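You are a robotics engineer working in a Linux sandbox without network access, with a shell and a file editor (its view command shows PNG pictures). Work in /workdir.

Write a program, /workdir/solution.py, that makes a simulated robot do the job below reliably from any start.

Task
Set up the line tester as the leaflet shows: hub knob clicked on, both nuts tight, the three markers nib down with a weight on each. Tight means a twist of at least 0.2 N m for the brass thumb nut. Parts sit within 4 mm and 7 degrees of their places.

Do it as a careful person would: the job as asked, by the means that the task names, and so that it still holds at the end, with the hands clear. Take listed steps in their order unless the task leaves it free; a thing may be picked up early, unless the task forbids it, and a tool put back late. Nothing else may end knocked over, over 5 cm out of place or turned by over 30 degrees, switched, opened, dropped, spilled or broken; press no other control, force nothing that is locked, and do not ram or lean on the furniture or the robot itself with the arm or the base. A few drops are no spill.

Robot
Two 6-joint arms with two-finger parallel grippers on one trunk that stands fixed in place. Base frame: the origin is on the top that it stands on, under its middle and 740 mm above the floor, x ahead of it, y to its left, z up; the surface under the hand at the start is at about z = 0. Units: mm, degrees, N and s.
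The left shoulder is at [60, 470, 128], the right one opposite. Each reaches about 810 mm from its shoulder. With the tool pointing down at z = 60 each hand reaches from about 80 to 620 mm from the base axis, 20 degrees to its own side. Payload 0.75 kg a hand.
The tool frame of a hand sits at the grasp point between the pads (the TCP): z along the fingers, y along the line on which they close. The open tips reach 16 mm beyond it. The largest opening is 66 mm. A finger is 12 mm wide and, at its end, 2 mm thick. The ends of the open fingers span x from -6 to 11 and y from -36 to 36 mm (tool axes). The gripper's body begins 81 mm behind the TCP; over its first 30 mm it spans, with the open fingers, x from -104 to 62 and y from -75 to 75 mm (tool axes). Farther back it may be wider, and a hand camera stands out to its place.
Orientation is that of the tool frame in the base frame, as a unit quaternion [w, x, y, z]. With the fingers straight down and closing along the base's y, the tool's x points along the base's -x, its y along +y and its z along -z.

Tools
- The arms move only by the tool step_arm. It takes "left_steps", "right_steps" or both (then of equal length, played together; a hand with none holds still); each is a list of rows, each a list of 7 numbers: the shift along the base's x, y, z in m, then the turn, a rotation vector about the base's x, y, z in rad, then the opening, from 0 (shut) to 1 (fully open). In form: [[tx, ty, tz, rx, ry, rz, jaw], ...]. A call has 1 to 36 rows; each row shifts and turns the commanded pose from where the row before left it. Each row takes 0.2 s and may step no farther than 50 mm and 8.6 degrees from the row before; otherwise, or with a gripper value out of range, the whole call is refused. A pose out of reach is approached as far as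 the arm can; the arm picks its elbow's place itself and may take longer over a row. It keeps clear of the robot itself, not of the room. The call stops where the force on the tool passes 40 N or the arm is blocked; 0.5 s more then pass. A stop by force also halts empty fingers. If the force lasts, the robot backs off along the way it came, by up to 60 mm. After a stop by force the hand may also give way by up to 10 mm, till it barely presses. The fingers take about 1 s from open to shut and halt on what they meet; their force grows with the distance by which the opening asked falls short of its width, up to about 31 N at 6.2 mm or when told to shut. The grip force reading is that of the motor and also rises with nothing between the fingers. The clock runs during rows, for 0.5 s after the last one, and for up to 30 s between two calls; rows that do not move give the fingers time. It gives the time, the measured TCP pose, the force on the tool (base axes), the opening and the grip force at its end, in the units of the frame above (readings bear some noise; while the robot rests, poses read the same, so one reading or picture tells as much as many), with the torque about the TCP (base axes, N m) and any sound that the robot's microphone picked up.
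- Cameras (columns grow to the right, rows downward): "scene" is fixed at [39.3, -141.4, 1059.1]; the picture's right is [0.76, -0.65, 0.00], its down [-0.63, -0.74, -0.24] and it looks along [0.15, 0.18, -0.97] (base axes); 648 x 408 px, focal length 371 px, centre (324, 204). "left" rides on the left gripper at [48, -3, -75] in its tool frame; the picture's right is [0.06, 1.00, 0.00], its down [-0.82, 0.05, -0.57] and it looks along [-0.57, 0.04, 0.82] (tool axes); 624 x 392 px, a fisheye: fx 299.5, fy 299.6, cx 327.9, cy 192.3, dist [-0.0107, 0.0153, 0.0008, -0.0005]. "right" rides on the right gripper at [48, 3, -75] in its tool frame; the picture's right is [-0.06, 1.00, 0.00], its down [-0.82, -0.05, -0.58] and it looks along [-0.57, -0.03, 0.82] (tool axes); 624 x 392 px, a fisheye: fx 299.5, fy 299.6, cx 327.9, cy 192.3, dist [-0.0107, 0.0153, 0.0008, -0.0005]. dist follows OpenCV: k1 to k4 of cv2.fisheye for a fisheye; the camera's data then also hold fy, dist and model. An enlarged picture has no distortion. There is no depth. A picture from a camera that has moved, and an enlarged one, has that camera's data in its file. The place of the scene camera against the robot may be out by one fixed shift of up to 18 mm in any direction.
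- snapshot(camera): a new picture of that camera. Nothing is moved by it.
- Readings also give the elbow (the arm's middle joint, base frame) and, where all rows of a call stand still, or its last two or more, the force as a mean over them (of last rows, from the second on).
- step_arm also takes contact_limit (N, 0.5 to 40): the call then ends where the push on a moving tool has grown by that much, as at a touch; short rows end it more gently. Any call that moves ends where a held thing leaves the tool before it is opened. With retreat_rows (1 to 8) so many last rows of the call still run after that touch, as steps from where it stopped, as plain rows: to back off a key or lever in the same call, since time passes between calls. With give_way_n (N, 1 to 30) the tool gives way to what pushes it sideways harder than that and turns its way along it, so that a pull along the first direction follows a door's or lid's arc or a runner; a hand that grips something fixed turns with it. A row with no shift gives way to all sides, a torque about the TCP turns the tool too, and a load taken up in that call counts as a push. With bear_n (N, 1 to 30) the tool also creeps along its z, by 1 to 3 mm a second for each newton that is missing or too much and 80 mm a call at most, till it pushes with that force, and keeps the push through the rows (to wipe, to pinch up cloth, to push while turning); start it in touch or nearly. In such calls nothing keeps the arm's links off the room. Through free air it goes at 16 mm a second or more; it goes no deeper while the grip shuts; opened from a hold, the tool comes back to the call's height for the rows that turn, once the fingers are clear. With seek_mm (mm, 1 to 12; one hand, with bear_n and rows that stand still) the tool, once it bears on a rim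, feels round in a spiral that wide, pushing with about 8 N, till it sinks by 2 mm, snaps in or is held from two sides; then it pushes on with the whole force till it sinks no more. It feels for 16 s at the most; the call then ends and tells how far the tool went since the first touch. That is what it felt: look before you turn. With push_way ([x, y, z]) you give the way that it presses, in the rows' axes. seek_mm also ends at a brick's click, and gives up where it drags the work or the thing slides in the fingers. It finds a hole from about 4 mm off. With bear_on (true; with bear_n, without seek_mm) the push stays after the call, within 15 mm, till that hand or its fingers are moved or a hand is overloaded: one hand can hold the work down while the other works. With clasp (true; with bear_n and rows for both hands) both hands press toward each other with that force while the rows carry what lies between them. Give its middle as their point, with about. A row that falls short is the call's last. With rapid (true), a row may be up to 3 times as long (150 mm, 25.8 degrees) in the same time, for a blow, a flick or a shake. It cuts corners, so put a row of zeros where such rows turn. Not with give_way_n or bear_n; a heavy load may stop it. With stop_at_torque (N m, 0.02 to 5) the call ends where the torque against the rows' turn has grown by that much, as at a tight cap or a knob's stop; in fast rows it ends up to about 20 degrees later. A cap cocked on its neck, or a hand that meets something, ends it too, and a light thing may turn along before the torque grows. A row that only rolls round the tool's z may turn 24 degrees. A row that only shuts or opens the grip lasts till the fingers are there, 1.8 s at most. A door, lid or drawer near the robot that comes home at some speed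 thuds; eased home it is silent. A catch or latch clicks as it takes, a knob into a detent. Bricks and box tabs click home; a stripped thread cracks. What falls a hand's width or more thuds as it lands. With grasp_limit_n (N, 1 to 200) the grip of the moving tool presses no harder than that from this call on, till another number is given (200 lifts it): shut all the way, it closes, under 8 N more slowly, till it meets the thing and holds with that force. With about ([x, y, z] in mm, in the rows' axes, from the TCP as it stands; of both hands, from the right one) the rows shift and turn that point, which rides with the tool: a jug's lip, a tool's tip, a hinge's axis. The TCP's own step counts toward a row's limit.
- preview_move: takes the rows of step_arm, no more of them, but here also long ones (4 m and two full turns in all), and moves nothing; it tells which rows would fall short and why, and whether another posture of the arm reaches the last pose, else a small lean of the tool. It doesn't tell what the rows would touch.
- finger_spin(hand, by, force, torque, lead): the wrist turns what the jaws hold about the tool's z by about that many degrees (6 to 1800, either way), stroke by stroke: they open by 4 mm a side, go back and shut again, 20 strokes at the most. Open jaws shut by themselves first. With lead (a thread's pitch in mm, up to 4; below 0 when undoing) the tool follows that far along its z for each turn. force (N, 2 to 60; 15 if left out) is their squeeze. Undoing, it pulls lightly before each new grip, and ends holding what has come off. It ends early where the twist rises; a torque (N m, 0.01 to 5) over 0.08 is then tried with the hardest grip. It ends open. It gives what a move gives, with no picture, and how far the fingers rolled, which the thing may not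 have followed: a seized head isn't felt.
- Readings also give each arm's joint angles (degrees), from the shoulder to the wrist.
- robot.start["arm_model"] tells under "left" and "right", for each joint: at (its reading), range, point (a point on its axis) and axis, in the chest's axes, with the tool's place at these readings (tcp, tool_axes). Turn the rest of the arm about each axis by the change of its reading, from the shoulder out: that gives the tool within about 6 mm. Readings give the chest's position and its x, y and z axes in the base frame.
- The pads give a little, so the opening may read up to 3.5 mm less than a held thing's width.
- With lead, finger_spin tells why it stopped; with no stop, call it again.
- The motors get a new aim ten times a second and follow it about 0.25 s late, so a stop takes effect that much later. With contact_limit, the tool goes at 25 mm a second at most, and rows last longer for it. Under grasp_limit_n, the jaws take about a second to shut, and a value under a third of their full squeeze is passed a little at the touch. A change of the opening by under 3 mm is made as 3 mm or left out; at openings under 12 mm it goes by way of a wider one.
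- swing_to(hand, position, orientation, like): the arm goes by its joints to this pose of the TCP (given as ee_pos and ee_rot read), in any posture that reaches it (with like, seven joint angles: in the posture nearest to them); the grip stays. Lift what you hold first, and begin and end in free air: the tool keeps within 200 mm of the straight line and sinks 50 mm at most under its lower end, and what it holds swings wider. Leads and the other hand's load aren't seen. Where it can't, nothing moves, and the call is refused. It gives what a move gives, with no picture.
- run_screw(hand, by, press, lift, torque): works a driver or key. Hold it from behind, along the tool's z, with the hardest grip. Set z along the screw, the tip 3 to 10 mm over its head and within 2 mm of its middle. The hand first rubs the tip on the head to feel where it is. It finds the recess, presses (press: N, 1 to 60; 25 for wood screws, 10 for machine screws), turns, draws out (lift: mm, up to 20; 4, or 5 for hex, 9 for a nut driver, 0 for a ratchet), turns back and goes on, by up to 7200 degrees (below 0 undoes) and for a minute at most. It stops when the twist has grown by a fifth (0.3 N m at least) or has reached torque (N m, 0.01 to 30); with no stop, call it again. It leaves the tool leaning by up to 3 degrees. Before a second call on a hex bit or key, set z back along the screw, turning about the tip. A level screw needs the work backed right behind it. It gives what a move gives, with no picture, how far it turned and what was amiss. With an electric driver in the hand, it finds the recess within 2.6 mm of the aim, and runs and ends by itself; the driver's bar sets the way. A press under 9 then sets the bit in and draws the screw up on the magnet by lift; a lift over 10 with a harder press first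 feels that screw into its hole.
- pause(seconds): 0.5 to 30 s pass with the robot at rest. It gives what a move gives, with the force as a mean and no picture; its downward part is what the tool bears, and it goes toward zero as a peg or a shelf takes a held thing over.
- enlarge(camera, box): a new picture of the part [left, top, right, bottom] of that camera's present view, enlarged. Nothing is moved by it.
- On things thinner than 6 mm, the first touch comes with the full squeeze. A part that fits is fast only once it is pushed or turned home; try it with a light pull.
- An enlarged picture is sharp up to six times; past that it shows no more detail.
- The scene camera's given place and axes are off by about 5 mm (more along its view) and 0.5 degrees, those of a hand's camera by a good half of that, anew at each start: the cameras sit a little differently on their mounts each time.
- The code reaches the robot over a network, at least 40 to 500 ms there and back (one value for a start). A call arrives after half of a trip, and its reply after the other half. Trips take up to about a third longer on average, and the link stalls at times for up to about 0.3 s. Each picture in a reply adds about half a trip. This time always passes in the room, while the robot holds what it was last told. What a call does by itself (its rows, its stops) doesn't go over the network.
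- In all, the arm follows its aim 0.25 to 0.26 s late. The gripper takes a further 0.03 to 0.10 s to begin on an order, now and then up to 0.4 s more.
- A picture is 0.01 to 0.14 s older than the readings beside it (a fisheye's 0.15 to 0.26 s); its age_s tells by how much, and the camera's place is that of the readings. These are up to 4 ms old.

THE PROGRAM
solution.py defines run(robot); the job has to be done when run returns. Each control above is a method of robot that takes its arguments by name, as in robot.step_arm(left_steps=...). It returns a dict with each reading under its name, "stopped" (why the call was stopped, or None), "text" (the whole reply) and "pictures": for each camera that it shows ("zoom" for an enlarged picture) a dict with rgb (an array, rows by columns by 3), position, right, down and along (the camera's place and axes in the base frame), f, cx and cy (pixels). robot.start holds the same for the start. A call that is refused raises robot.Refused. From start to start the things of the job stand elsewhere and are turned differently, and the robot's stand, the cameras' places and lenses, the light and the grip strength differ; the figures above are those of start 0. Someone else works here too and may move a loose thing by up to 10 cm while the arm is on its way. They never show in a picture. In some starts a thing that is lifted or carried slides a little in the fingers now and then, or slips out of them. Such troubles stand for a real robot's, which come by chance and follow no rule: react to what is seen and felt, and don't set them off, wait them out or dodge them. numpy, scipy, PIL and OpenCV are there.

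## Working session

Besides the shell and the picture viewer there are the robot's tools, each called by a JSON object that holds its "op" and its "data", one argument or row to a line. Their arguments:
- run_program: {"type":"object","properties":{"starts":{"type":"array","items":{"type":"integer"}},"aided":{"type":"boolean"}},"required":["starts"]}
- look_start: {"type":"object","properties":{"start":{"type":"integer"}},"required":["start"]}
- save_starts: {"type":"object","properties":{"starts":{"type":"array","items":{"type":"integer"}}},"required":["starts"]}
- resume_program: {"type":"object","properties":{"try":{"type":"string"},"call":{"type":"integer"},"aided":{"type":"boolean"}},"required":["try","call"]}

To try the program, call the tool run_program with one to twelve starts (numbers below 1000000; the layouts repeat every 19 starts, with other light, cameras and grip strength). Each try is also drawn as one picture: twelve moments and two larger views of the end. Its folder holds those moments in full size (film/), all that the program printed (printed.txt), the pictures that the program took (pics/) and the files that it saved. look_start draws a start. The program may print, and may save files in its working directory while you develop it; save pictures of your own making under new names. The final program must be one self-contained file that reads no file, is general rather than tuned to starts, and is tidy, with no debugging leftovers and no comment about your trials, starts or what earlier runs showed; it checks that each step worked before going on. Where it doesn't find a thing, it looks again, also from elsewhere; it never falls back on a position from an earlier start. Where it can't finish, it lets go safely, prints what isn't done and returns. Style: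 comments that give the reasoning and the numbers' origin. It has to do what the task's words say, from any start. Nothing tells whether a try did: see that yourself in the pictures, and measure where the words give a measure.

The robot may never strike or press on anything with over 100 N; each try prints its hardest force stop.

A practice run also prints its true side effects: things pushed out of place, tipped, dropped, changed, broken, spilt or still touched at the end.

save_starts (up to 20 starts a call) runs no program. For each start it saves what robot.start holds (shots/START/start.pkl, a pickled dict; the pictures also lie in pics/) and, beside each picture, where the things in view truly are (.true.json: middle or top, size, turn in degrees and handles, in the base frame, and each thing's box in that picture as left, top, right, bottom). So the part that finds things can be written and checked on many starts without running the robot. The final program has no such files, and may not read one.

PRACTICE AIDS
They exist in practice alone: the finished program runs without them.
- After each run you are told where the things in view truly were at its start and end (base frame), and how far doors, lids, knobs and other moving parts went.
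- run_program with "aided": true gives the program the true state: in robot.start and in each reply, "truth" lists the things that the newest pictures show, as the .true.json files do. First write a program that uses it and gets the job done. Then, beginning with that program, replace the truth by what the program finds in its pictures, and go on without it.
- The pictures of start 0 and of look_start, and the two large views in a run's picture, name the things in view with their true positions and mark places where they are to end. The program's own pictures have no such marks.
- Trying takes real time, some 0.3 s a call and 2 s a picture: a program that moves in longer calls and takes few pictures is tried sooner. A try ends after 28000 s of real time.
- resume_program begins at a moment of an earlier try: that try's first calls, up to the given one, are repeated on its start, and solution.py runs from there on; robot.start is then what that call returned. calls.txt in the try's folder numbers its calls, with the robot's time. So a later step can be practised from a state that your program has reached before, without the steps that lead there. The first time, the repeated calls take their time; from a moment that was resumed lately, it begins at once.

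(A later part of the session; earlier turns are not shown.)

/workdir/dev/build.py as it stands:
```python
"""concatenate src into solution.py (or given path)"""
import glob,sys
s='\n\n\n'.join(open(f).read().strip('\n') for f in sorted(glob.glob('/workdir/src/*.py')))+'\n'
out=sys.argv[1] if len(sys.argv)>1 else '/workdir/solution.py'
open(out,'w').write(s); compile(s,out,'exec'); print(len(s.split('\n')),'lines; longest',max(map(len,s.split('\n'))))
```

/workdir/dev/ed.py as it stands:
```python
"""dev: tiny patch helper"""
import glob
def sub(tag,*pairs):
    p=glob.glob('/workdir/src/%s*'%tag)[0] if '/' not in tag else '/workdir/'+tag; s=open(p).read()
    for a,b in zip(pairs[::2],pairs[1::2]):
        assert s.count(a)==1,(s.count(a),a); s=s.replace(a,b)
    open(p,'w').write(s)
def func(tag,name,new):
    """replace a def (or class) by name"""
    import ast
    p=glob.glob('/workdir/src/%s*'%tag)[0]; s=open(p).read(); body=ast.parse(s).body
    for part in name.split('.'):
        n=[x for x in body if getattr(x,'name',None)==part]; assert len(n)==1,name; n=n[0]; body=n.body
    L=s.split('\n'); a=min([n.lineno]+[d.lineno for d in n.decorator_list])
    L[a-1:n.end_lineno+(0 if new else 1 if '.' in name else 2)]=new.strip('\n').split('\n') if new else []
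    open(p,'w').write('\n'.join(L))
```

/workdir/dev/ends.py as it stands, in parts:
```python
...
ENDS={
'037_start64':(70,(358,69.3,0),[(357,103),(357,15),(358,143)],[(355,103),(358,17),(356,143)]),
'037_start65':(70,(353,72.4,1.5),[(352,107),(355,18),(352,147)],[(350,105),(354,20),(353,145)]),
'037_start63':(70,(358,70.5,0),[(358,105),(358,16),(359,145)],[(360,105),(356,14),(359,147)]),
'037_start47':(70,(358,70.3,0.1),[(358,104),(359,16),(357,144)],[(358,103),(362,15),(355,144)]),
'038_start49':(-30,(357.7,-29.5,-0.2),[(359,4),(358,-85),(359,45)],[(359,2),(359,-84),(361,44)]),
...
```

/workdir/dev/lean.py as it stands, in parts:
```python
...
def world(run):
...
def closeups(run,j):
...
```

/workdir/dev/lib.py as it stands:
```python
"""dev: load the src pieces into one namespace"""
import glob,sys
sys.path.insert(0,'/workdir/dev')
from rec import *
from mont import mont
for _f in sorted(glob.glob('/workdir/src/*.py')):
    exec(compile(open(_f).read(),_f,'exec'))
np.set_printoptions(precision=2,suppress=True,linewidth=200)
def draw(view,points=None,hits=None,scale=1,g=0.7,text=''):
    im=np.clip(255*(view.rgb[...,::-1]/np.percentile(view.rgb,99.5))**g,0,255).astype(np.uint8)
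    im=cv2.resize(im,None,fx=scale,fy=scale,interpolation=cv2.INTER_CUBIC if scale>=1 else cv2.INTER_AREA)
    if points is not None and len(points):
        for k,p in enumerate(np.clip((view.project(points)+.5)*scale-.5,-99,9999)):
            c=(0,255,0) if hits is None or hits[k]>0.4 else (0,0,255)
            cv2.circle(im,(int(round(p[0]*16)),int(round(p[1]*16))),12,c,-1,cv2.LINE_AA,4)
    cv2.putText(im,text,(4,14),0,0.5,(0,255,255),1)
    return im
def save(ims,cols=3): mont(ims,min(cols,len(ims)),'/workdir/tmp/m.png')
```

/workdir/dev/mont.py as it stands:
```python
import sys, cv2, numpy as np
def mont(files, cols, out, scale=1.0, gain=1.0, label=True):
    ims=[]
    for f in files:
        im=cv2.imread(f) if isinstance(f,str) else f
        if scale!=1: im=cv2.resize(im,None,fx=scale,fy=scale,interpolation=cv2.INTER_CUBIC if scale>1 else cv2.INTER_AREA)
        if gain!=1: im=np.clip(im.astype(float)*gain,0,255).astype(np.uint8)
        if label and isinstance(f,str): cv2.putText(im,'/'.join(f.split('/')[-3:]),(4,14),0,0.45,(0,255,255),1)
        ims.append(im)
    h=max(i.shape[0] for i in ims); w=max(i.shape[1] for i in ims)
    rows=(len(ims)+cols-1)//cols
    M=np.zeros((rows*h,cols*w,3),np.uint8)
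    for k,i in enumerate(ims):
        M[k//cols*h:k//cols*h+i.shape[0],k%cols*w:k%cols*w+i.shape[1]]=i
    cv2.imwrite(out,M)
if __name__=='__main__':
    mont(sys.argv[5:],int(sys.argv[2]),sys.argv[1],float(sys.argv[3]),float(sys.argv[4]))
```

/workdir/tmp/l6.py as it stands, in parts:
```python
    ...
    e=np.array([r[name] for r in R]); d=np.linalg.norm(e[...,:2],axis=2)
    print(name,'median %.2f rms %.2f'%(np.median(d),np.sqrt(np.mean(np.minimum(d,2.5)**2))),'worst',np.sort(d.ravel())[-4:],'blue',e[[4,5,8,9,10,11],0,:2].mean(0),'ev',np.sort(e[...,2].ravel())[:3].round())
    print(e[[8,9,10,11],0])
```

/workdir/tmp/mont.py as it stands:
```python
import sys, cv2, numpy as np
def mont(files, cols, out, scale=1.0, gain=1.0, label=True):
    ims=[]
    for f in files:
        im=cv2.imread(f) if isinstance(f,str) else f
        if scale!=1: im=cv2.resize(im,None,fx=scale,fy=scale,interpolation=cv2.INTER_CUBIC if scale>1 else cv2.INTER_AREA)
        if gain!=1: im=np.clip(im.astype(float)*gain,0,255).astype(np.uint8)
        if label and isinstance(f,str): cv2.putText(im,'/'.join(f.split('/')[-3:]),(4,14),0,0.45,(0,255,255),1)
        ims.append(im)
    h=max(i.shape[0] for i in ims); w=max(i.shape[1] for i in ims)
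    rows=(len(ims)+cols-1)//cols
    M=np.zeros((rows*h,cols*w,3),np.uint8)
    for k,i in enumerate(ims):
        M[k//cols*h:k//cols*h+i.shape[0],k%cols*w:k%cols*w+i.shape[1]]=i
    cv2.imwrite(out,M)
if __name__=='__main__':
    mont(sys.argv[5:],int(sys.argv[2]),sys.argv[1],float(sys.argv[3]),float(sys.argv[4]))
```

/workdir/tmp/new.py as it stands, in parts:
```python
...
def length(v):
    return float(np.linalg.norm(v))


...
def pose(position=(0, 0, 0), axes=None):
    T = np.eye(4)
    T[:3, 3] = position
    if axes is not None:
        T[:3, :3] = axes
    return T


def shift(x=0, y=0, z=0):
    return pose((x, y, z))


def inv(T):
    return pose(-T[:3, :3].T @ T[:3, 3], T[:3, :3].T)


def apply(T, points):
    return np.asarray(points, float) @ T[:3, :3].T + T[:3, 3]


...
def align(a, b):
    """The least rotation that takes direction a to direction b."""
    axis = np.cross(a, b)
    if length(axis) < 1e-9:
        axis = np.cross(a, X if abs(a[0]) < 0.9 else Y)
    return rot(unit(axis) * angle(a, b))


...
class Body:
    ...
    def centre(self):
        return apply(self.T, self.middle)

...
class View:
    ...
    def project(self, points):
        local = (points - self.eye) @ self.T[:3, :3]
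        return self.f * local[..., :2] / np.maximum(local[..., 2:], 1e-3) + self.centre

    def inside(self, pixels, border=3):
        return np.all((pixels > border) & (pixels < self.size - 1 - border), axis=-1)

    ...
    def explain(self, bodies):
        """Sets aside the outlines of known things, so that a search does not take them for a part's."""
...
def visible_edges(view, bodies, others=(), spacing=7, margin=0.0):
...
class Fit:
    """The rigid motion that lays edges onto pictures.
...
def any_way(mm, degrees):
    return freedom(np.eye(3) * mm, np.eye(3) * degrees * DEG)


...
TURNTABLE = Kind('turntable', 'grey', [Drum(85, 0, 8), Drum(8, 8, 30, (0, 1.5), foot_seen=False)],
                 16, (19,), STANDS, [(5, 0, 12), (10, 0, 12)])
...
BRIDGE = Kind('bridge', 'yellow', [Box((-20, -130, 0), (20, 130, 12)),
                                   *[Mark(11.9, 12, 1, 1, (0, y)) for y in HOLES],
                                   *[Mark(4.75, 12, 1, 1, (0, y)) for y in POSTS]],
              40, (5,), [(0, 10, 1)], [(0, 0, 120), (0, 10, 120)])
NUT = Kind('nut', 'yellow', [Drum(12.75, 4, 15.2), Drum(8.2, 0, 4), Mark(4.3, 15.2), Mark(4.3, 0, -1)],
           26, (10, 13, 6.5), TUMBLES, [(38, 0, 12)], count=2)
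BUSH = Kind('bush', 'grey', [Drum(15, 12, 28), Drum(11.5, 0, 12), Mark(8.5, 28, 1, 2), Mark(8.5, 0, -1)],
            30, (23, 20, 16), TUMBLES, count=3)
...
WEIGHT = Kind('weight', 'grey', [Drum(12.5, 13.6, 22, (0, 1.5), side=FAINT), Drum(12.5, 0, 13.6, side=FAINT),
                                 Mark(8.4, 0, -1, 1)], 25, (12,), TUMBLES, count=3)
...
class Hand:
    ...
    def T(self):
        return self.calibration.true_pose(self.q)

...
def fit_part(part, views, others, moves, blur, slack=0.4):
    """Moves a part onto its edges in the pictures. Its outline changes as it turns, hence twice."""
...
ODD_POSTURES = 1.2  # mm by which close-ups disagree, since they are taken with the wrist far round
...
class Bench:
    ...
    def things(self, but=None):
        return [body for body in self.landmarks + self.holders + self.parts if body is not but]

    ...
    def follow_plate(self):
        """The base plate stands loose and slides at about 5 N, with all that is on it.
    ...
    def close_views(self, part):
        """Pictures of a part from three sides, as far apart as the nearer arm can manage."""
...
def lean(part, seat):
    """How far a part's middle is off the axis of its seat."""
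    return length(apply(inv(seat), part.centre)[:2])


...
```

```bash
cd /workdir && cat > tmp/e6.py <<'E'
from ed import *
func('50','Bench.confirm','''
    def refine(self, view, groups, about):
        """Places a close view by each group of things in turn, in the end to about 0.4 mm."""
        for group in groups:
            sight = (view, *visible_edges(view, group, self.things(), margin=1))
            view.T = inv(Fit([sight], any_way(1.5, 0.3), about, 5).motion) @ view.T
        return view

    def confirm(self, part, guesses, views, slack=ODD_POSTURES):
        """Whether close views show the part within a few mm of one of these poses. Corrects its pose."""
        views, fits = [view for view in views if view.inside(view.project(part.centre))], []
        for view in views:
            view.explain(self.things(part))
        for guess in map(part.at, guesses):
            fit = fit_part(guess, views, self.things(part), any_way(2, 2), 7, slack)
            fits.append((fit, guess.T))
        fit, part.T = max(fits, key=lambda entry: entry[0].evidence)
        part.evidence = fit.evidence / max(len(views), 3) ** 0.5
        return part.evidence > 10
''')
func('80','Job.shows_on_seat','''
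    def weight_views(self, weights):
        """Close views of these weights, placed by what lies under them."""
        bench = self.bench
        # The bridge and its bushes show best, but have 1 mm of play on the plate; the nuts have none.
        groups = [[bench.plate, *(step.part for step in self.steps if step.kind in kinds)]
                  for kinds in ((TURNTABLE, BRIDGE, BUSH, NUT), (NUT,))]
        return [bench.refine(view, groups, weight.centre) for weight in weights for view in bench.close_views(weight)]

    def shows_on_seat(self, step, part, views=None):
        """Looks closely for a part on its seat, or on the way down to it. A weight may lean with its marker."""
        bench, seat = self.bench, self.seat(step)
        if step.kind is not WEIGHT:
            guesses = [shift(z=rise) @ seat for rise in np.arange(0, step.short + 1, 3)]
            return bench.confirm(part, guesses, bench.close_views(part))

        def leaning(foot):  # about the middle of the bush, 69 mm below
            return pose(foot, align(Z, foot - seat[:3, 3] + 69 * Z))
        guesses = [seat] + [leaning(apply(seat, (x, y, 0))) for x in range(-18, 19, 4) for y in (-6, -2, 2, 6)]
        if not bench.confirm(part, guesses, views or self.weight_views([part]), 0.4):
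            return False
        part.T = leaning(part.T[:3, 3])
        step.host.part.T = part.T @ shift(z=step.host.z - step.z)
        return True
''')
func('80','Job.review','''
    def review(self, within):
        """A weight in its place proves all that is under it. One that is farther off is due again.

        Each is fitted in the views of all three, since views from one side alone err by up to 1 mm.
        """
        self.bench.follow_plate()
        steps = [step for step in self.steps if step.kind is WEIGHT and step.part]
        views = self.weight_views([step.part for step in steps])
        for step in steps:
            if not self.shows_on_seat(step, step.part, views) or lean(step.part, self.seat(step)) > within:
                step.part.mounted, step.part = False, None
''')
E
dev/py tmp/e6.py && dev/py dev/build.py tmp/new.py && cat > tmp/l7.py <<'E'
from lean import *
from multiprocessing import Pool
def go(run):
    j=world(run); views=closeups(run,j); b=j.bench; W=[st.part for st in j.steps[-3:]]
    b.close_views=lambda p:views[3*W.index(p):][:3]; b.follow_plate=lambda:None
    j.review(3)
    return [np.r_[np.array(ENDS[run][3][k])-w.centre[:2],w.evidence,lean(w,j.seat(st)),length(np.array(ENDS[run][3][k])-j.seat(st)[:2,3])] for k,(w,st) in enumerate(zip(W,j.steps[-3:]))]
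e=np.array(Pool(2).map(go,list(ENDS))); d=np.linalg.norm(e[...,:2],axis=2)
print('median %.2f rms %.2f'%(np.median(d),np.sqrt(np.mean(d**2))),'worst',np.sort(d.ravel())[-4:],'blue',e[[4,5,8,9,10,11],0,:2].mean(0),'ev',np.sort(e[...,2].ravel())[:3].round())
for r,x in zip(ENDS,e): print(r,x[:,3].round(1),x[:,4].round(1))
E
time timeout 570 dev/py tmp/l7.py
```

```text
2446 lines; longest 120
median 0.51 rms 0.64 worst [1.12 1.13 1.15 1.19] blue [-0.22 -0.49] ev [17. 21. 23.]
037_start64 [2.9 2.9 2. ] [3.  2.7 2. ]
037_start65 [2.8 2.5 2.5] [2.5 2.6 2.4]
037_start63 [1.8 2.8 3.4] [2.1 2.5 2.7]
037_start47 [1.9 3.8 3.6] [1.3 3.9 2.9]
038_start49 [2.7 1.9 3.4] [2.8 1.6 3.1]
038_start50 [3.  4.  3.9] [3.  4.1 4.2]
038_start52 [1.5 2.6 2.6] [1.5 2.9 2.5]
038_start53 [4.3 3.3 3.9] [3.9 3.6 3.5]
048_start68 [2.7 1.5 1.1] [3.6 1.7 1.2]
048_start69 [3.  1.8 3.3] [4.  1.9 2.2]
048_start79 [2.5 2.8 1.7] [3. 3. 2.]
048_start95 [3.  1.7 0.9] [3.  1.4 1.5]
real	1m17.765s
user	2m28.379s
sys	0m0.321s
```

```bash
cd /workdir && dev/py dev/build.py && cp solution.py tmp/solution_049.py && python -m pyflakes solution.py 2>&1 | head -3
```

```text
2446 lines; longest 120
python3.13: No module named pyflakes
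```

{"op": "run_program", "data": {
  "starts": [102,71,84,66]
}}

```text
start 102: the program ran to its end; ended at 1890 s after 837 calls; force stops 0; side effects: none; picture: runs/049_start102/film.png
truly, at the start (base frame, mm): 
truly, at the end (base frame, mm): bearing ring middle [358.0, 69.0, 25.0], turned -1.0 degrees; black turntable middle [358.0, 70.0, 44.0], turned 53.0 degrees; round test card middle [358.0, 70.0, 38.0], turned -24.0 degrees; spacer sleeve middle [358.0, -44.0, 50.0], turned -42.0 degrees; spacer sleeve middle [359.0, 184.0, 50.0], turned 41.0 degrees; yellow bridge middle [359.0, 71.0, 85.0], turned -90.0 degrees; guide bush middle [358.0, 105.0, 93.0], turned 26.0 degrees; black sample marker middle [357.0, 145.0, 108.0], turned -118.0 degrees; steel weight middle [361.0, 14.0, 173.0], turned 156.0 degrees; guide bush middle [359.0, 15.0, 93.0], turned 164.0 degrees; blue sample marker middle [357.0, 105.0, 108.0], turned 107.0 degrees; steel weight middle [356.0, 144.0, 173.0], turned 7.0 degrees; guide bush middle [358.0, 145.0, 93.0], turned 167.0 degrees; red sample marker middle [359.0, 15.0, 108.0], turned 71.0 degrees; steel weight middle [355.0, 105.0, 173.0], turned -89.0 degrees; red hub knob middle [358.0, 70.0, 51.0], turned -103.0 degrees
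A nut is tight: the wrist read 0.31 N m.
A nut is tight: the wrist read 0.30 N m.
The line tester is set up.

start 71: the program ran to its end; ended at 2520 s after 961 calls; force stops 0; side effects: none; picture: runs/049_start71/film.png
truly, at the start (base frame, mm): bearing ring middle [390.0, -406.0, 13.0], turned 100.0 degrees; black turntable middle [419.0, 279.0, 24.0], turned 176.0 degrees; round test card middle [409.0, -300.0, 40.0], turned -90.0 degrees; spacer sleeve middle [484.0, -23.0, 38.0], turned 5.0 degrees; spacer sleeve middle [279.0, -333.0, 38.0], turned -142.0 degrees; yellow bridge middle [209.0, -30.0, 25.0], turned -90.0 degrees; guide bush middle [400.0, -198.0, 23.0], turned -154.0 degrees; black sample marker middle [268.0, 245.0, 82.0], turned -90.0 degrees; steel weight middle [227.0, 343.0, 20.0], turned 155.0 degrees; guide bush middle [183.0, -241.0, 23.0], turned -30.0 degrees; blue sample marker middle [268.0, 185.0, 82.0], turned -90.0 degrees; steel weight middle [211.0, 245.0, 20.0], turned -90.0 degrees; guide bush middle [330.0, -360.0, 23.0], turned -171.0 degrees; red sample marker middle [268.0, 305.0, 82.0], turned -90.0 degrees; steel weight middle [284.0, 133.0, 20.0], turned 166.0 degrees; red hub knob middle [233.0, -313.0, 21.0], turned 127.0 degrees
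truly, at the end (base frame, mm): black turntable middle [357.0, -30.0, 44.0], turned 10.0 degrees; round test card middle [357.0, -30.0, 38.0], turned -131.0 degrees; spacer sleeve middle [356.0, -144.0, 50.0], turned 152.0 degrees; spacer sleeve middle [357.0, 84.0, 50.0], turned 34.0 degrees; yellow bridge middle [358.0, -30.0, 85.0], turned -90.0 degrees; guide bush middle [357.0, 4.0, 93.0], turned 72.0 degrees; black sample marker middle [357.0, 43.0, 108.0], turned 31.0 degrees; steel weight middle [355.0, 42.0, 173.0], turned -71.0 degrees; guide bush middle [357.0, -85.0, 93.0], turned -8.0 degrees; blue sample marker middle [357.0, 5.0, 108.0], turned 48.0 degrees; steel weight middle [356.0, -86.0, 173.0], turned 179.0 degrees; guide bush middle [358.0, 44.0, 93.0], turned 82.0 degrees; red sample marker middle [357.0, -85.0, 108.0], turned 0.0 degrees; steel weight middle [355.0, 6.0, 173.0], turned -118.0 degrees; red hub knob middle [357.0, -30.0, 51.0], turned 178.0 degrees; brass thumb nut middle [357.0, -144.0, 98.0], turned -67.0 degrees
A nut is tight: the wrist read 0.31 N m.
A nut is tight: the wrist read 0.30 N m.
Trouble: the weight is not where it was.
The line tester is set up.

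start 84: the program ran to its end; ended at 2125 s after 875 calls; force stops 0; side effects: none; picture: runs/049_start84/film.png
truly, at the start (base frame, mm): bearing ring middle [503.0, -127.0, 11.0], turned -85.0 degrees; black turntable middle [401.0, 340.0, 24.0], turned -90.0 degrees; round test card middle [409.0, -200.0, 40.0], turned -90.0 degrees; spacer sleeve middle [336.0, -94.0, 38.0], turned -175.0 degrees; spacer sleeve middle [266.0, -256.0, 38.0], turned -112.0 degrees; yellow bridge middle [209.0, 70.0, 25.0], turned -90.0 degrees; guide bush middle [216.0, -222.0, 23.0], turned -77.0 degrees; black sample marker middle [268.0, 345.0, 82.0], turned -90.0 degrees; steel weight middle [199.0, 319.0, 20.0], turned -8.0 degrees; guide bush middle [216.0, -140.0, 23.0], turned 71.0 degrees; blue sample marker middle [268.0, 286.0, 82.0], turned -90.0 degrees; steel weight middle [357.0, 476.0, 12.0], turned 175.0 degrees; guide bush middle [344.0, -361.0, 14.0], turned -106.0 degrees; red sample marker middle [268.0, 405.0, 82.0], turned -90.0 degrees; steel weight middle [200.0, 477.0, 12.0], turned 170.0 degrees; red hub knob middle [214.0, -275.0, 21.0], turned -90.0 degrees
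truly, at the end (base frame, mm): black turntable middle [357.0, 69.0, 44.0], turned -120.0 degrees; round test card middle [358.0, 70.0, 38.0], turned -88.0 degrees; spacer sleeve middle [357.0, -44.0, 50.0], turned 36.0 degrees; spacer sleeve middle [356.0, 184.0, 50.0], turned -161.0 degrees; yellow bridge middle [357.0, 70.0, 85.0], turned -90.0 degrees; guide bush middle [358.0, 15.0, 93.0], turned 133.0 degrees; black sample marker middle [358.0, 144.0, 108.0], turned -117.0 degrees; steel weight middle [356.0, 105.0, 173.0], turned -22.0 degrees; guide bush middle [357.0, 103.0, 93.0], turned -140.0 degrees; blue sample marker middle [356.0, 104.0, 108.0], turned -103.0 degrees; steel weight middle [359.0, 16.0, 173.0], turned 31.0 degrees; guide bush middle [357.0, 143.0, 93.0], turned -43.0 degrees; red sample marker middle [359.0, 15.0, 108.0], turned 73.0 degrees; steel weight middle [358.0, 145.0, 173.0], turned -68.0 degrees; red hub knob middle [357.0, 69.0, 51.0], turned -165.0 degrees; brass thumb nut middle [357.0, -44.0, 98.0], turned -40.0 degrees
A nut is tight: the wrist read 0.30 N m.
A nut is tight: the wrist read 0.31 N m.
The line tester is set up.

start 66: the program ran to its end; ended at 2647 s after 965 calls; force stops 0; side effects: none; picture: runs/049_start66/film.png
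truly, at the start (base frame, mm): bearing ring middle [338.0, -123.0, 13.0], turned -131.0 degrees; black turntable middle [401.0, 340.0, 24.0], turned -90.0 degrees; round test card middle [409.0, -200.0, 40.0], turned -90.0 degrees; spacer sleeve middle [285.0, -97.0, 38.0], turned -37.0 degrees; spacer sleeve middle [537.0, -61.0, 10.0], turned -79.0 degrees; yellow bridge middle [209.0, 70.0, 25.0], turned -90.0 degrees; guide bush middle [476.0, -118.0, 23.0], turned -56.0 degrees; black sample marker middle [268.0, 345.0, 82.0], turned -90.0 degrees; steel weight middle [231.0, 391.0, 20.0], turned 88.0 degrees; guide bush middle [214.0, -162.0, 23.0], turned -90.0 degrees; blue sample marker middle [268.0, 285.0, 82.0], turned -90.0 degrees; steel weight middle [215.0, 444.0, 20.0], turned 30.0 degrees; guide bush middle [190.0, -307.0, 23.0], turned 50.0 degrees; red sample marker middle [268.0, 405.0, 82.0], turned -90.0 degrees; steel weight middle [231.0, 336.0, 20.0], turned -71.0 degrees; red hub knob middle [411.0, -341.0, 14.0], turned -12.0 degrees
truly, at the end (base frame, mm): bearing ring middle [356.0, 69.0, 25.0], turned -70.0 degrees; black turntable middle [356.0, 69.0, 44.0], turned -136.0 degrees; round test card middle [357.0, 69.0, 38.0], turned -96.0 degrees; spacer sleeve middle [354.0, -45.0, 50.0], turned 81.0 degrees; yellow bridge middle [356.0, 70.0, 85.0], turned -91.0 degrees; guide bush middle [356.0, 104.0, 93.0], turned -12.0 degrees; black sample marker middle [357.0, 143.0, 108.0], turned 3.0 degrees; steel weight middle [354.0, 16.0, 173.0], turned 177.0 degrees; guide bush middle [355.0, 15.0, 93.0], turned 57.0 degrees; blue sample marker middle [356.0, 104.0, 108.0], turned 33.0 degrees; steel weight middle [356.0, 142.0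, 173.0], turned -60.0 degrees; guide bush middle [357.0, 143.0, 93.0], turned -69.0 degrees; red sample marker middle [355.0, 16.0, 108.0], turned 26.0 degrees; steel weight middle [355.0, 105.0, 173.0], turned 167.0 degrees; red hub knob middle [356.0, 69.0, 51.0], turned 29.0 degrees; brass thumb nut middle [354.0, -45.0, 98.0], turned 76.0 degrees
A nut is tight: the wrist read 0.30 N m.
A nut is tight: the wrist read 0.30 N m.
The line tester is set up.
```

```bash
cd /workdir; cat > dev/endpics.py <<'E'
from lib import *
import os
ims=[]
for d in sys.argv[1:]:
    fs=sorted(glob.glob(d+'/pics/*_zoom.png'),key=lambda f:int(os.path.basename(f).split('_')[0]))
    for f in (fs[-19],fs[-17],sorted(glob.glob(d+'/film/*.png'))[-1]):
        im=cv2.imread(f).astype(float); im=np.clip(255*(im/np.percentile(im,99.5))**.8,0,255).astype(np.uint8)
        im=cv2.resize(im,(int(im.shape[1]*300/im.shape[0]),300),interpolation=cv2.INTER_AREA); cv2.putText(im,d[5:],(4,14),0,.5,(0,255,255),1); ims.append(im)
rows=[np.hstack(ims[k:k+3]) for k in range(0,len(ims),3)]; w=max(r.shape[1] for r in rows)
cv2.imwrite('/workdir/tmp/m.png',np.vstack([np.pad(r,((0,0),(0,w-r.shape[1]),(0,0))) for r in rows]))
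E
dev/py dev/endpics.py runs/049_*
```

```text
(no output)
```

View /workdir/tmp/m.png

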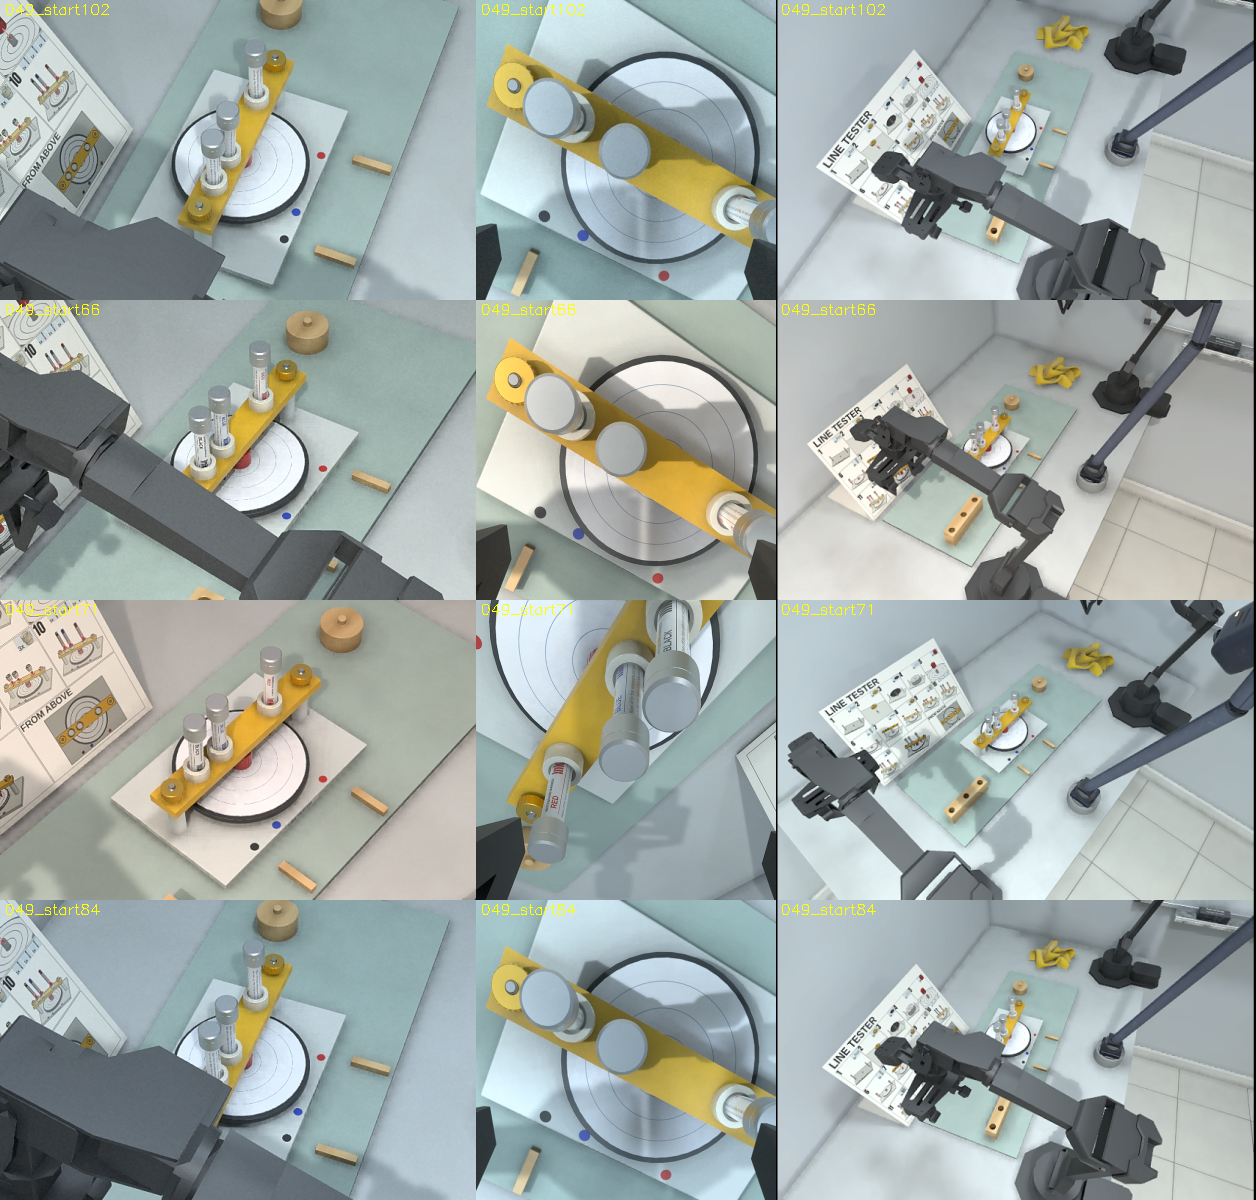

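{"op": "run_program", "data": {
  "starts": [72,73,82,75]
}}

```text
start 72: the program ran to its end; ended at 2113 s after 779 calls; force stops 0; side effects: none; picture: runs/050_start72/film.png
truly, at the start (base frame, mm): bearing ring middle [279.0, -275.0, 13.0], turned -90.0 degrees; black turntable middle [401.0, 340.0, 24.0], turned -90.0 degrees; round test card middle [409.0, -200.0, 40.0], turned -90.0 degrees; spacer sleeve middle [266.0, -210.0, 38.0], turned 12.0 degrees; spacer sleeve middle [408.0, -323.0, 29.0], turned 179.0 degrees; yellow bridge middle [209.0, 70.0, 25.0], turned -90.0 degrees; guide bush middle [214.0, -105.0, 23.0], turned -90.0 degrees; black sample marker middle [268.0, 345.0, 82.0], turned -90.0 degrees; steel weight middle [299.0, 477.0, 13.0], turned -178.0 degrees; guide bush middle [326.0, -259.0, 23.0], turned 174.0 degrees; blue sample marker middle [268.0, 286.0, 82.0], turned -90.0 degrees; steel weight middle [211.0, 345.0, 20.0], turned -90.0 degrees; guide bush middle [214.0, -219.0, 23.0], turned -90.0 degrees; red sample marker middle [268.0, 405.0, 82.0], turned -90.0 degrees; steel weight middle [211.0, 285.0, 20.0], turned -90.0 degrees; red hub knob middle [186.0, -322.0, 17.0], turned -65.0 degrees
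truly, at the end (base frame, mm): bearing ring middle [357.0, 70.0, 25.0], turned 120.0 degrees; black turntable middle [358.0, 70.0, 44.0], turned -136.0 degrees; round test card middle [358.0, 69.0, 38.0], turned -130.0 degrees; spacer sleeve middle [357.0, -43.0, 50.0], turned -153.0 degrees; spacer sleeve middle [358.0, 184.0, 50.0], turned 104.0 degrees; yellow bridge middle [357.0, 71.0, 85.0], turned -90.0 degrees; guide bush middle [357.0, 104.0, 93.0], turned 75.0 degrees; black sample marker middle [357.0, 144.0, 108.0], turned -105.0 degrees; steel weight middle [357.0, 143.0, 173.0], turned 34.0 degrees; guide bush middle [357.0, 145.0, 93.0], turned -5.0 degrees; blue sample marker middle [358.0, 104.0, 108.0], turned 57.0 degrees; steel weight middle [355.0, 14.0, 173.0], turned 120.0 degrees; guide bush middle [356.0, 16.0, 93.0], turned 102.0 degrees; red sample marker middle [356.0, 15.0, 108.0], turned 49.0 degrees; steel weight middle [359.0, 104.0, 173.0], turned -150.0 degrees; red hub knob middle [358.0, 70.0, 51.0], turned 52.0 degrees
A nut is tight: the wrist read 0.31 N m.
A nut is tight: the wrist read 0.31 N m.
The line tester is set up.

start 73: the program ran to its end; ended at 1706 s after 792 calls; force stops 0; side effects: none; picture: runs/050_start73/film.png
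truly, at the start (base frame, mm): bearing ring middle [299.0, -307.0, 13.0], turned 37.0 degrees; black turntable middle [378.0, 312.0, 24.0], turned -178.0 degrees; round test card middle [409.0, -200.0, 40.0], turned -90.0 degrees; spacer sleeve middle [137.0, -103.0, 10.0], turned 88.0 degrees; spacer sleeve middle [255.0, -189.0, 38.0], turned 1.0 degrees; yellow bridge middle [209.0, 70.0, 25.0], turned -90.0 degrees; guide bush middle [320.0, -112.0, 23.0], turned 88.0 degrees; black sample marker middle [268.0, 345.0, 82.0], turned -90.0 degrees; steel weight middle [218.0, 424.0, 20.0], turned 5.0 degrees; guide bush middle [230.0, -102.0, 23.0], turned -154.0 degrees; blue sample marker middle [268.0, 286.0, 82.0], turned -90.0 degrees; steel weight middle [211.0, 345.0, 20.0], turned -90.0 degrees; guide bush middle [239.0, -306.0, 23.0], turned 38.0 degrees; red sample marker middle [268.0, 405.0, 82.0], turned -90.0 degrees; steel weight middle [345.0, 466.0, 12.0], turned -178.0 degrees; red hub knob middle [188.0, -305.0, 21.0], turned -172.0 degrees
truly, at the end (base frame, mm): bearing ring middle [358.0, 70.0, 25.0], turned -84.0 degrees; black turntable middle [358.0, 70.0, 44.0], turned 168.0 degrees; round test card middle [358.0, 70.0, 38.0], turned -89.0 degrees; spacer sleeve middle [357.0, 184.0, 50.0], turned -150.0 degrees; spacer sleeve middle [358.0, -43.0, 50.0], turned -133.0 degrees; yellow bridge middle [358.0, 70.0, 85.0], turned -90.0 degrees; guide bush middle [358.0, 103.0, 93.0], turned -17.0 degrees; black sample marker middle [356.0, 143.0, 108.0], turned 2.0 degrees; steel weight middle [359.0, 15.0, 173.0], turned 124.0 degrees; guide bush middle [357.0, 15.0, 93.0], turned 43.0 degrees; blue sample marker middle [357.0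, 103.0, 108.0], turned 107.0 degrees; steel weight middle [356.0, 102.0, 173.0], turned -135.0 degrees; guide bush middle [357.0, 144.0, 93.0], turned -113.0 degrees; red sample marker middle [358.0, 15.0, 108.0], turned 15.0 degrees; steel weight middle [355.0, 142.0, 173.0], turned -18.0 degrees; red hub knob middle [358.0, 70.0, 51.0], turned 45.0 degrees
A nut is tight: the wrist read 0.30 N m.
A nut is tight: the wrist read 0.32 N m.
The line tester is set up.

start 82: the program ran to its end; ended at 2124 s after 902 calls; force stops 0; side effects: none; picture: runs/050_start82/film.png
truly, at the start (base frame, mm): bearing ring middle [307.0, -301.0, 13.0], turned -11.0 degrees; black turntable middle [397.0, 398.0, 24.0], turned 81.0 degrees; round test card middle [409.0, -200.0, 40.0], turned -90.0 degrees; spacer sleeve middle [295.0, -120.0, 38.0], turned 89.0 degrees; spacer sleeve middle [532.0, -76.0, 10.0], turned 92.0 degrees; yellow bridge middle [209.0, 70.0, 25.0], turned -90.0 degrees; guide bush middle [553.0, -1.0, 14.0], turned 76.0 degrees; black sample marker middle [268.0, 345.0, 82.0], turned -90.0 degrees; steel weight middle [203.0, 356.0, 20.0], turned 158.0 degrees; guide bush middle [214.0, -162.0, 23.0], turned -90.0 degrees; blue sample marker middle [268.0, 285.0, 82.0], turned -90.0 degrees; steel weight middle [195.0, 296.0, 20.0], turned -25.0 degrees; guide bush middle [217.0, -229.0, 23.0], turned 11.0 degrees; red sample marker middle [268.0, 405.0, 82.0], turned -90.0 degrees; steel weight middle [278.0, 234.0, 20.0], turned 1.0 degrees; red hub knob middle [356.0, -287.0, 21.0], turned 3.0 degrees
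truly, at the end (base frame, mm): bearing ring middle [358.0, 70.0, 25.0], turned 152.0 degrees; black turntable middle [358.0, 70.0, 44.0], turned 37.0 degrees; round test card middle [358.0, 69.0, 38.0], turned -88.0 degrees; spacer sleeve middle [358.0, -43.0, 50.0], turned 89.0 degrees; spacer sleeve middle [357.0, 185.0, 50.0], turned 180.0 degrees; yellow bridge middle [358.0, 71.0, 85.0], turned -90.0 degrees; guide bush middle [358.0, 105.0, 93.0], turned 15.0 degrees; black sample marker middle [358.0, 144.0, 108.0], turned 3.0 degrees; steel weight middle [358.0, 143.0, 173.0], turned 69.0 degrees; guide bush middle [359.0, 15.0, 93.0], turned -105.0 degrees; blue sample marker middle [359.0, 104.0, 108.0], turned 135.0 degrees; steel weight middle [360.0, 14.0, 173.0], turned -144.0 degrees; guide bush middle [358.0, 145.0, 93.0], turned -18.0 degrees; red sample marker middle [360.0, 15.0, 108.0], turned 74.0 degrees; steel weight middle [359.0, 103.0, 173.0], turned 18.0 degrees; red hub knob middle [358.0, 70.0, 51.0], turned 169.0 degrees
Trouble: the sleeve is not where it was.
A nut is tight: the wrist read 0.31 N m.
A nut is tight: the wrist read 0.31 N m.
The line tester is set up.

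start 75: the program ran to its end; ended at 2348 s after 1029 calls; force stops 0; side effects: none; picture: runs/050_start75/film.png
truly, at the start (base frame, mm): bearing ring middle [306.0, -302.0, 13.0], turned -72.0 degrees; black turntable middle [401.0, 340.0, 24.0], turned -90.0 degrees; round test card middle [409.0, -200.0, 40.0], turned -90.0 degrees; spacer sleeve middle [492.0, 137.0, 38.0], turned 6.0 degrees; spacer sleeve middle [407.0, -305.0, 38.0], turned 79.0 degrees; yellow bridge middle [209.0, 70.0, 25.0], turned -90.0 degrees; guide bush middle [248.0, -222.0, 23.0], turned -106.0 degrees; black sample marker middle [268.0, 345.0, 82.0], turned -90.0 degrees; steel weight middle [256.0, 239.0, 20.0], turned 65.0 degrees; guide bush middle [202.0, -114.0, 23.0], turned -141.0 degrees; blue sample marker middle [268.0, 286.0, 82.0], turned -90.0 degrees; steel weight middle [489.0, 211.0, 20.0], turned 68.0 degrees; guide bush middle [345.0, -104.0, 23.0], turned 10.0 degrees; red sample marker middle [268.0, 405.0, 82.0], turned -90.0 degrees; steel weight middle [208.0, 311.0, 20.0], turned 98.0 degrees; red hub knob middle [194.0, -323.0, 16.0], turned -11.0 degrees
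truly, at the end (base frame, mm): black turntable middle [358.0, 70.0, 44.0], turned -120.0 degrees; round test card middle [358.0, 70.0, 38.0], turned -89.0 degrees; spacer sleeve middle [357.0, -45.0, 50.0], turned -18.0 degrees; spacer sleeve middle [357.0, 184.0, 50.0], turned 16.0 degrees; yellow bridge middle [358.0, 70.0, 85.0], turned -90.0 degrees; guide bush middle [358.0, 144.0, 93.0], turned 98.0 degrees; black sample marker middle [358.0, 143.0, 108.0], turned -118.0 degrees; steel weight middle [356.0, 103.0, 173.0], turned 110.0 degrees; guide bush middle [357.0, 16.0, 93.0], turned 56.0 degrees; blue sample marker middle [357.0, 104.0, 108.0], turned 108.0 degrees; steel weight middle [358.0, 17.0, 173.0], turned 52.0 degrees; guide bush middle [357.0, 104.0, 93.0], turned -96.0 degrees; red sample marker middle [358.0, 16.0, 108.0], turned 72.0 degrees; steel weight middle [359.0, 142.0, 173.0], turned 53.0 degrees; red hub knob middle [358.0, 70.0, 51.0], turned 107.0 degrees; brass thumb nut middle [357.0, -44.0, 98.0], turned 33.0 degrees
Trouble: the left arm stopped: stopped in row 5 (left hand): the held thing left the tool; the commanded pose is now the measured one.
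Trouble: the left arm stopped: stopped in row 6 (left hand): the held thing left the tool; the commanded pose is now the measured one.
A nut is tight: the wrist read 0.30 N m.
A nut is tight: the wrist read 0.30 N m.
The line tester is set up.
```

```bash
cd /workdir; dev/py dev/endpics.py runs/050_*
```

```text
(no output)
```

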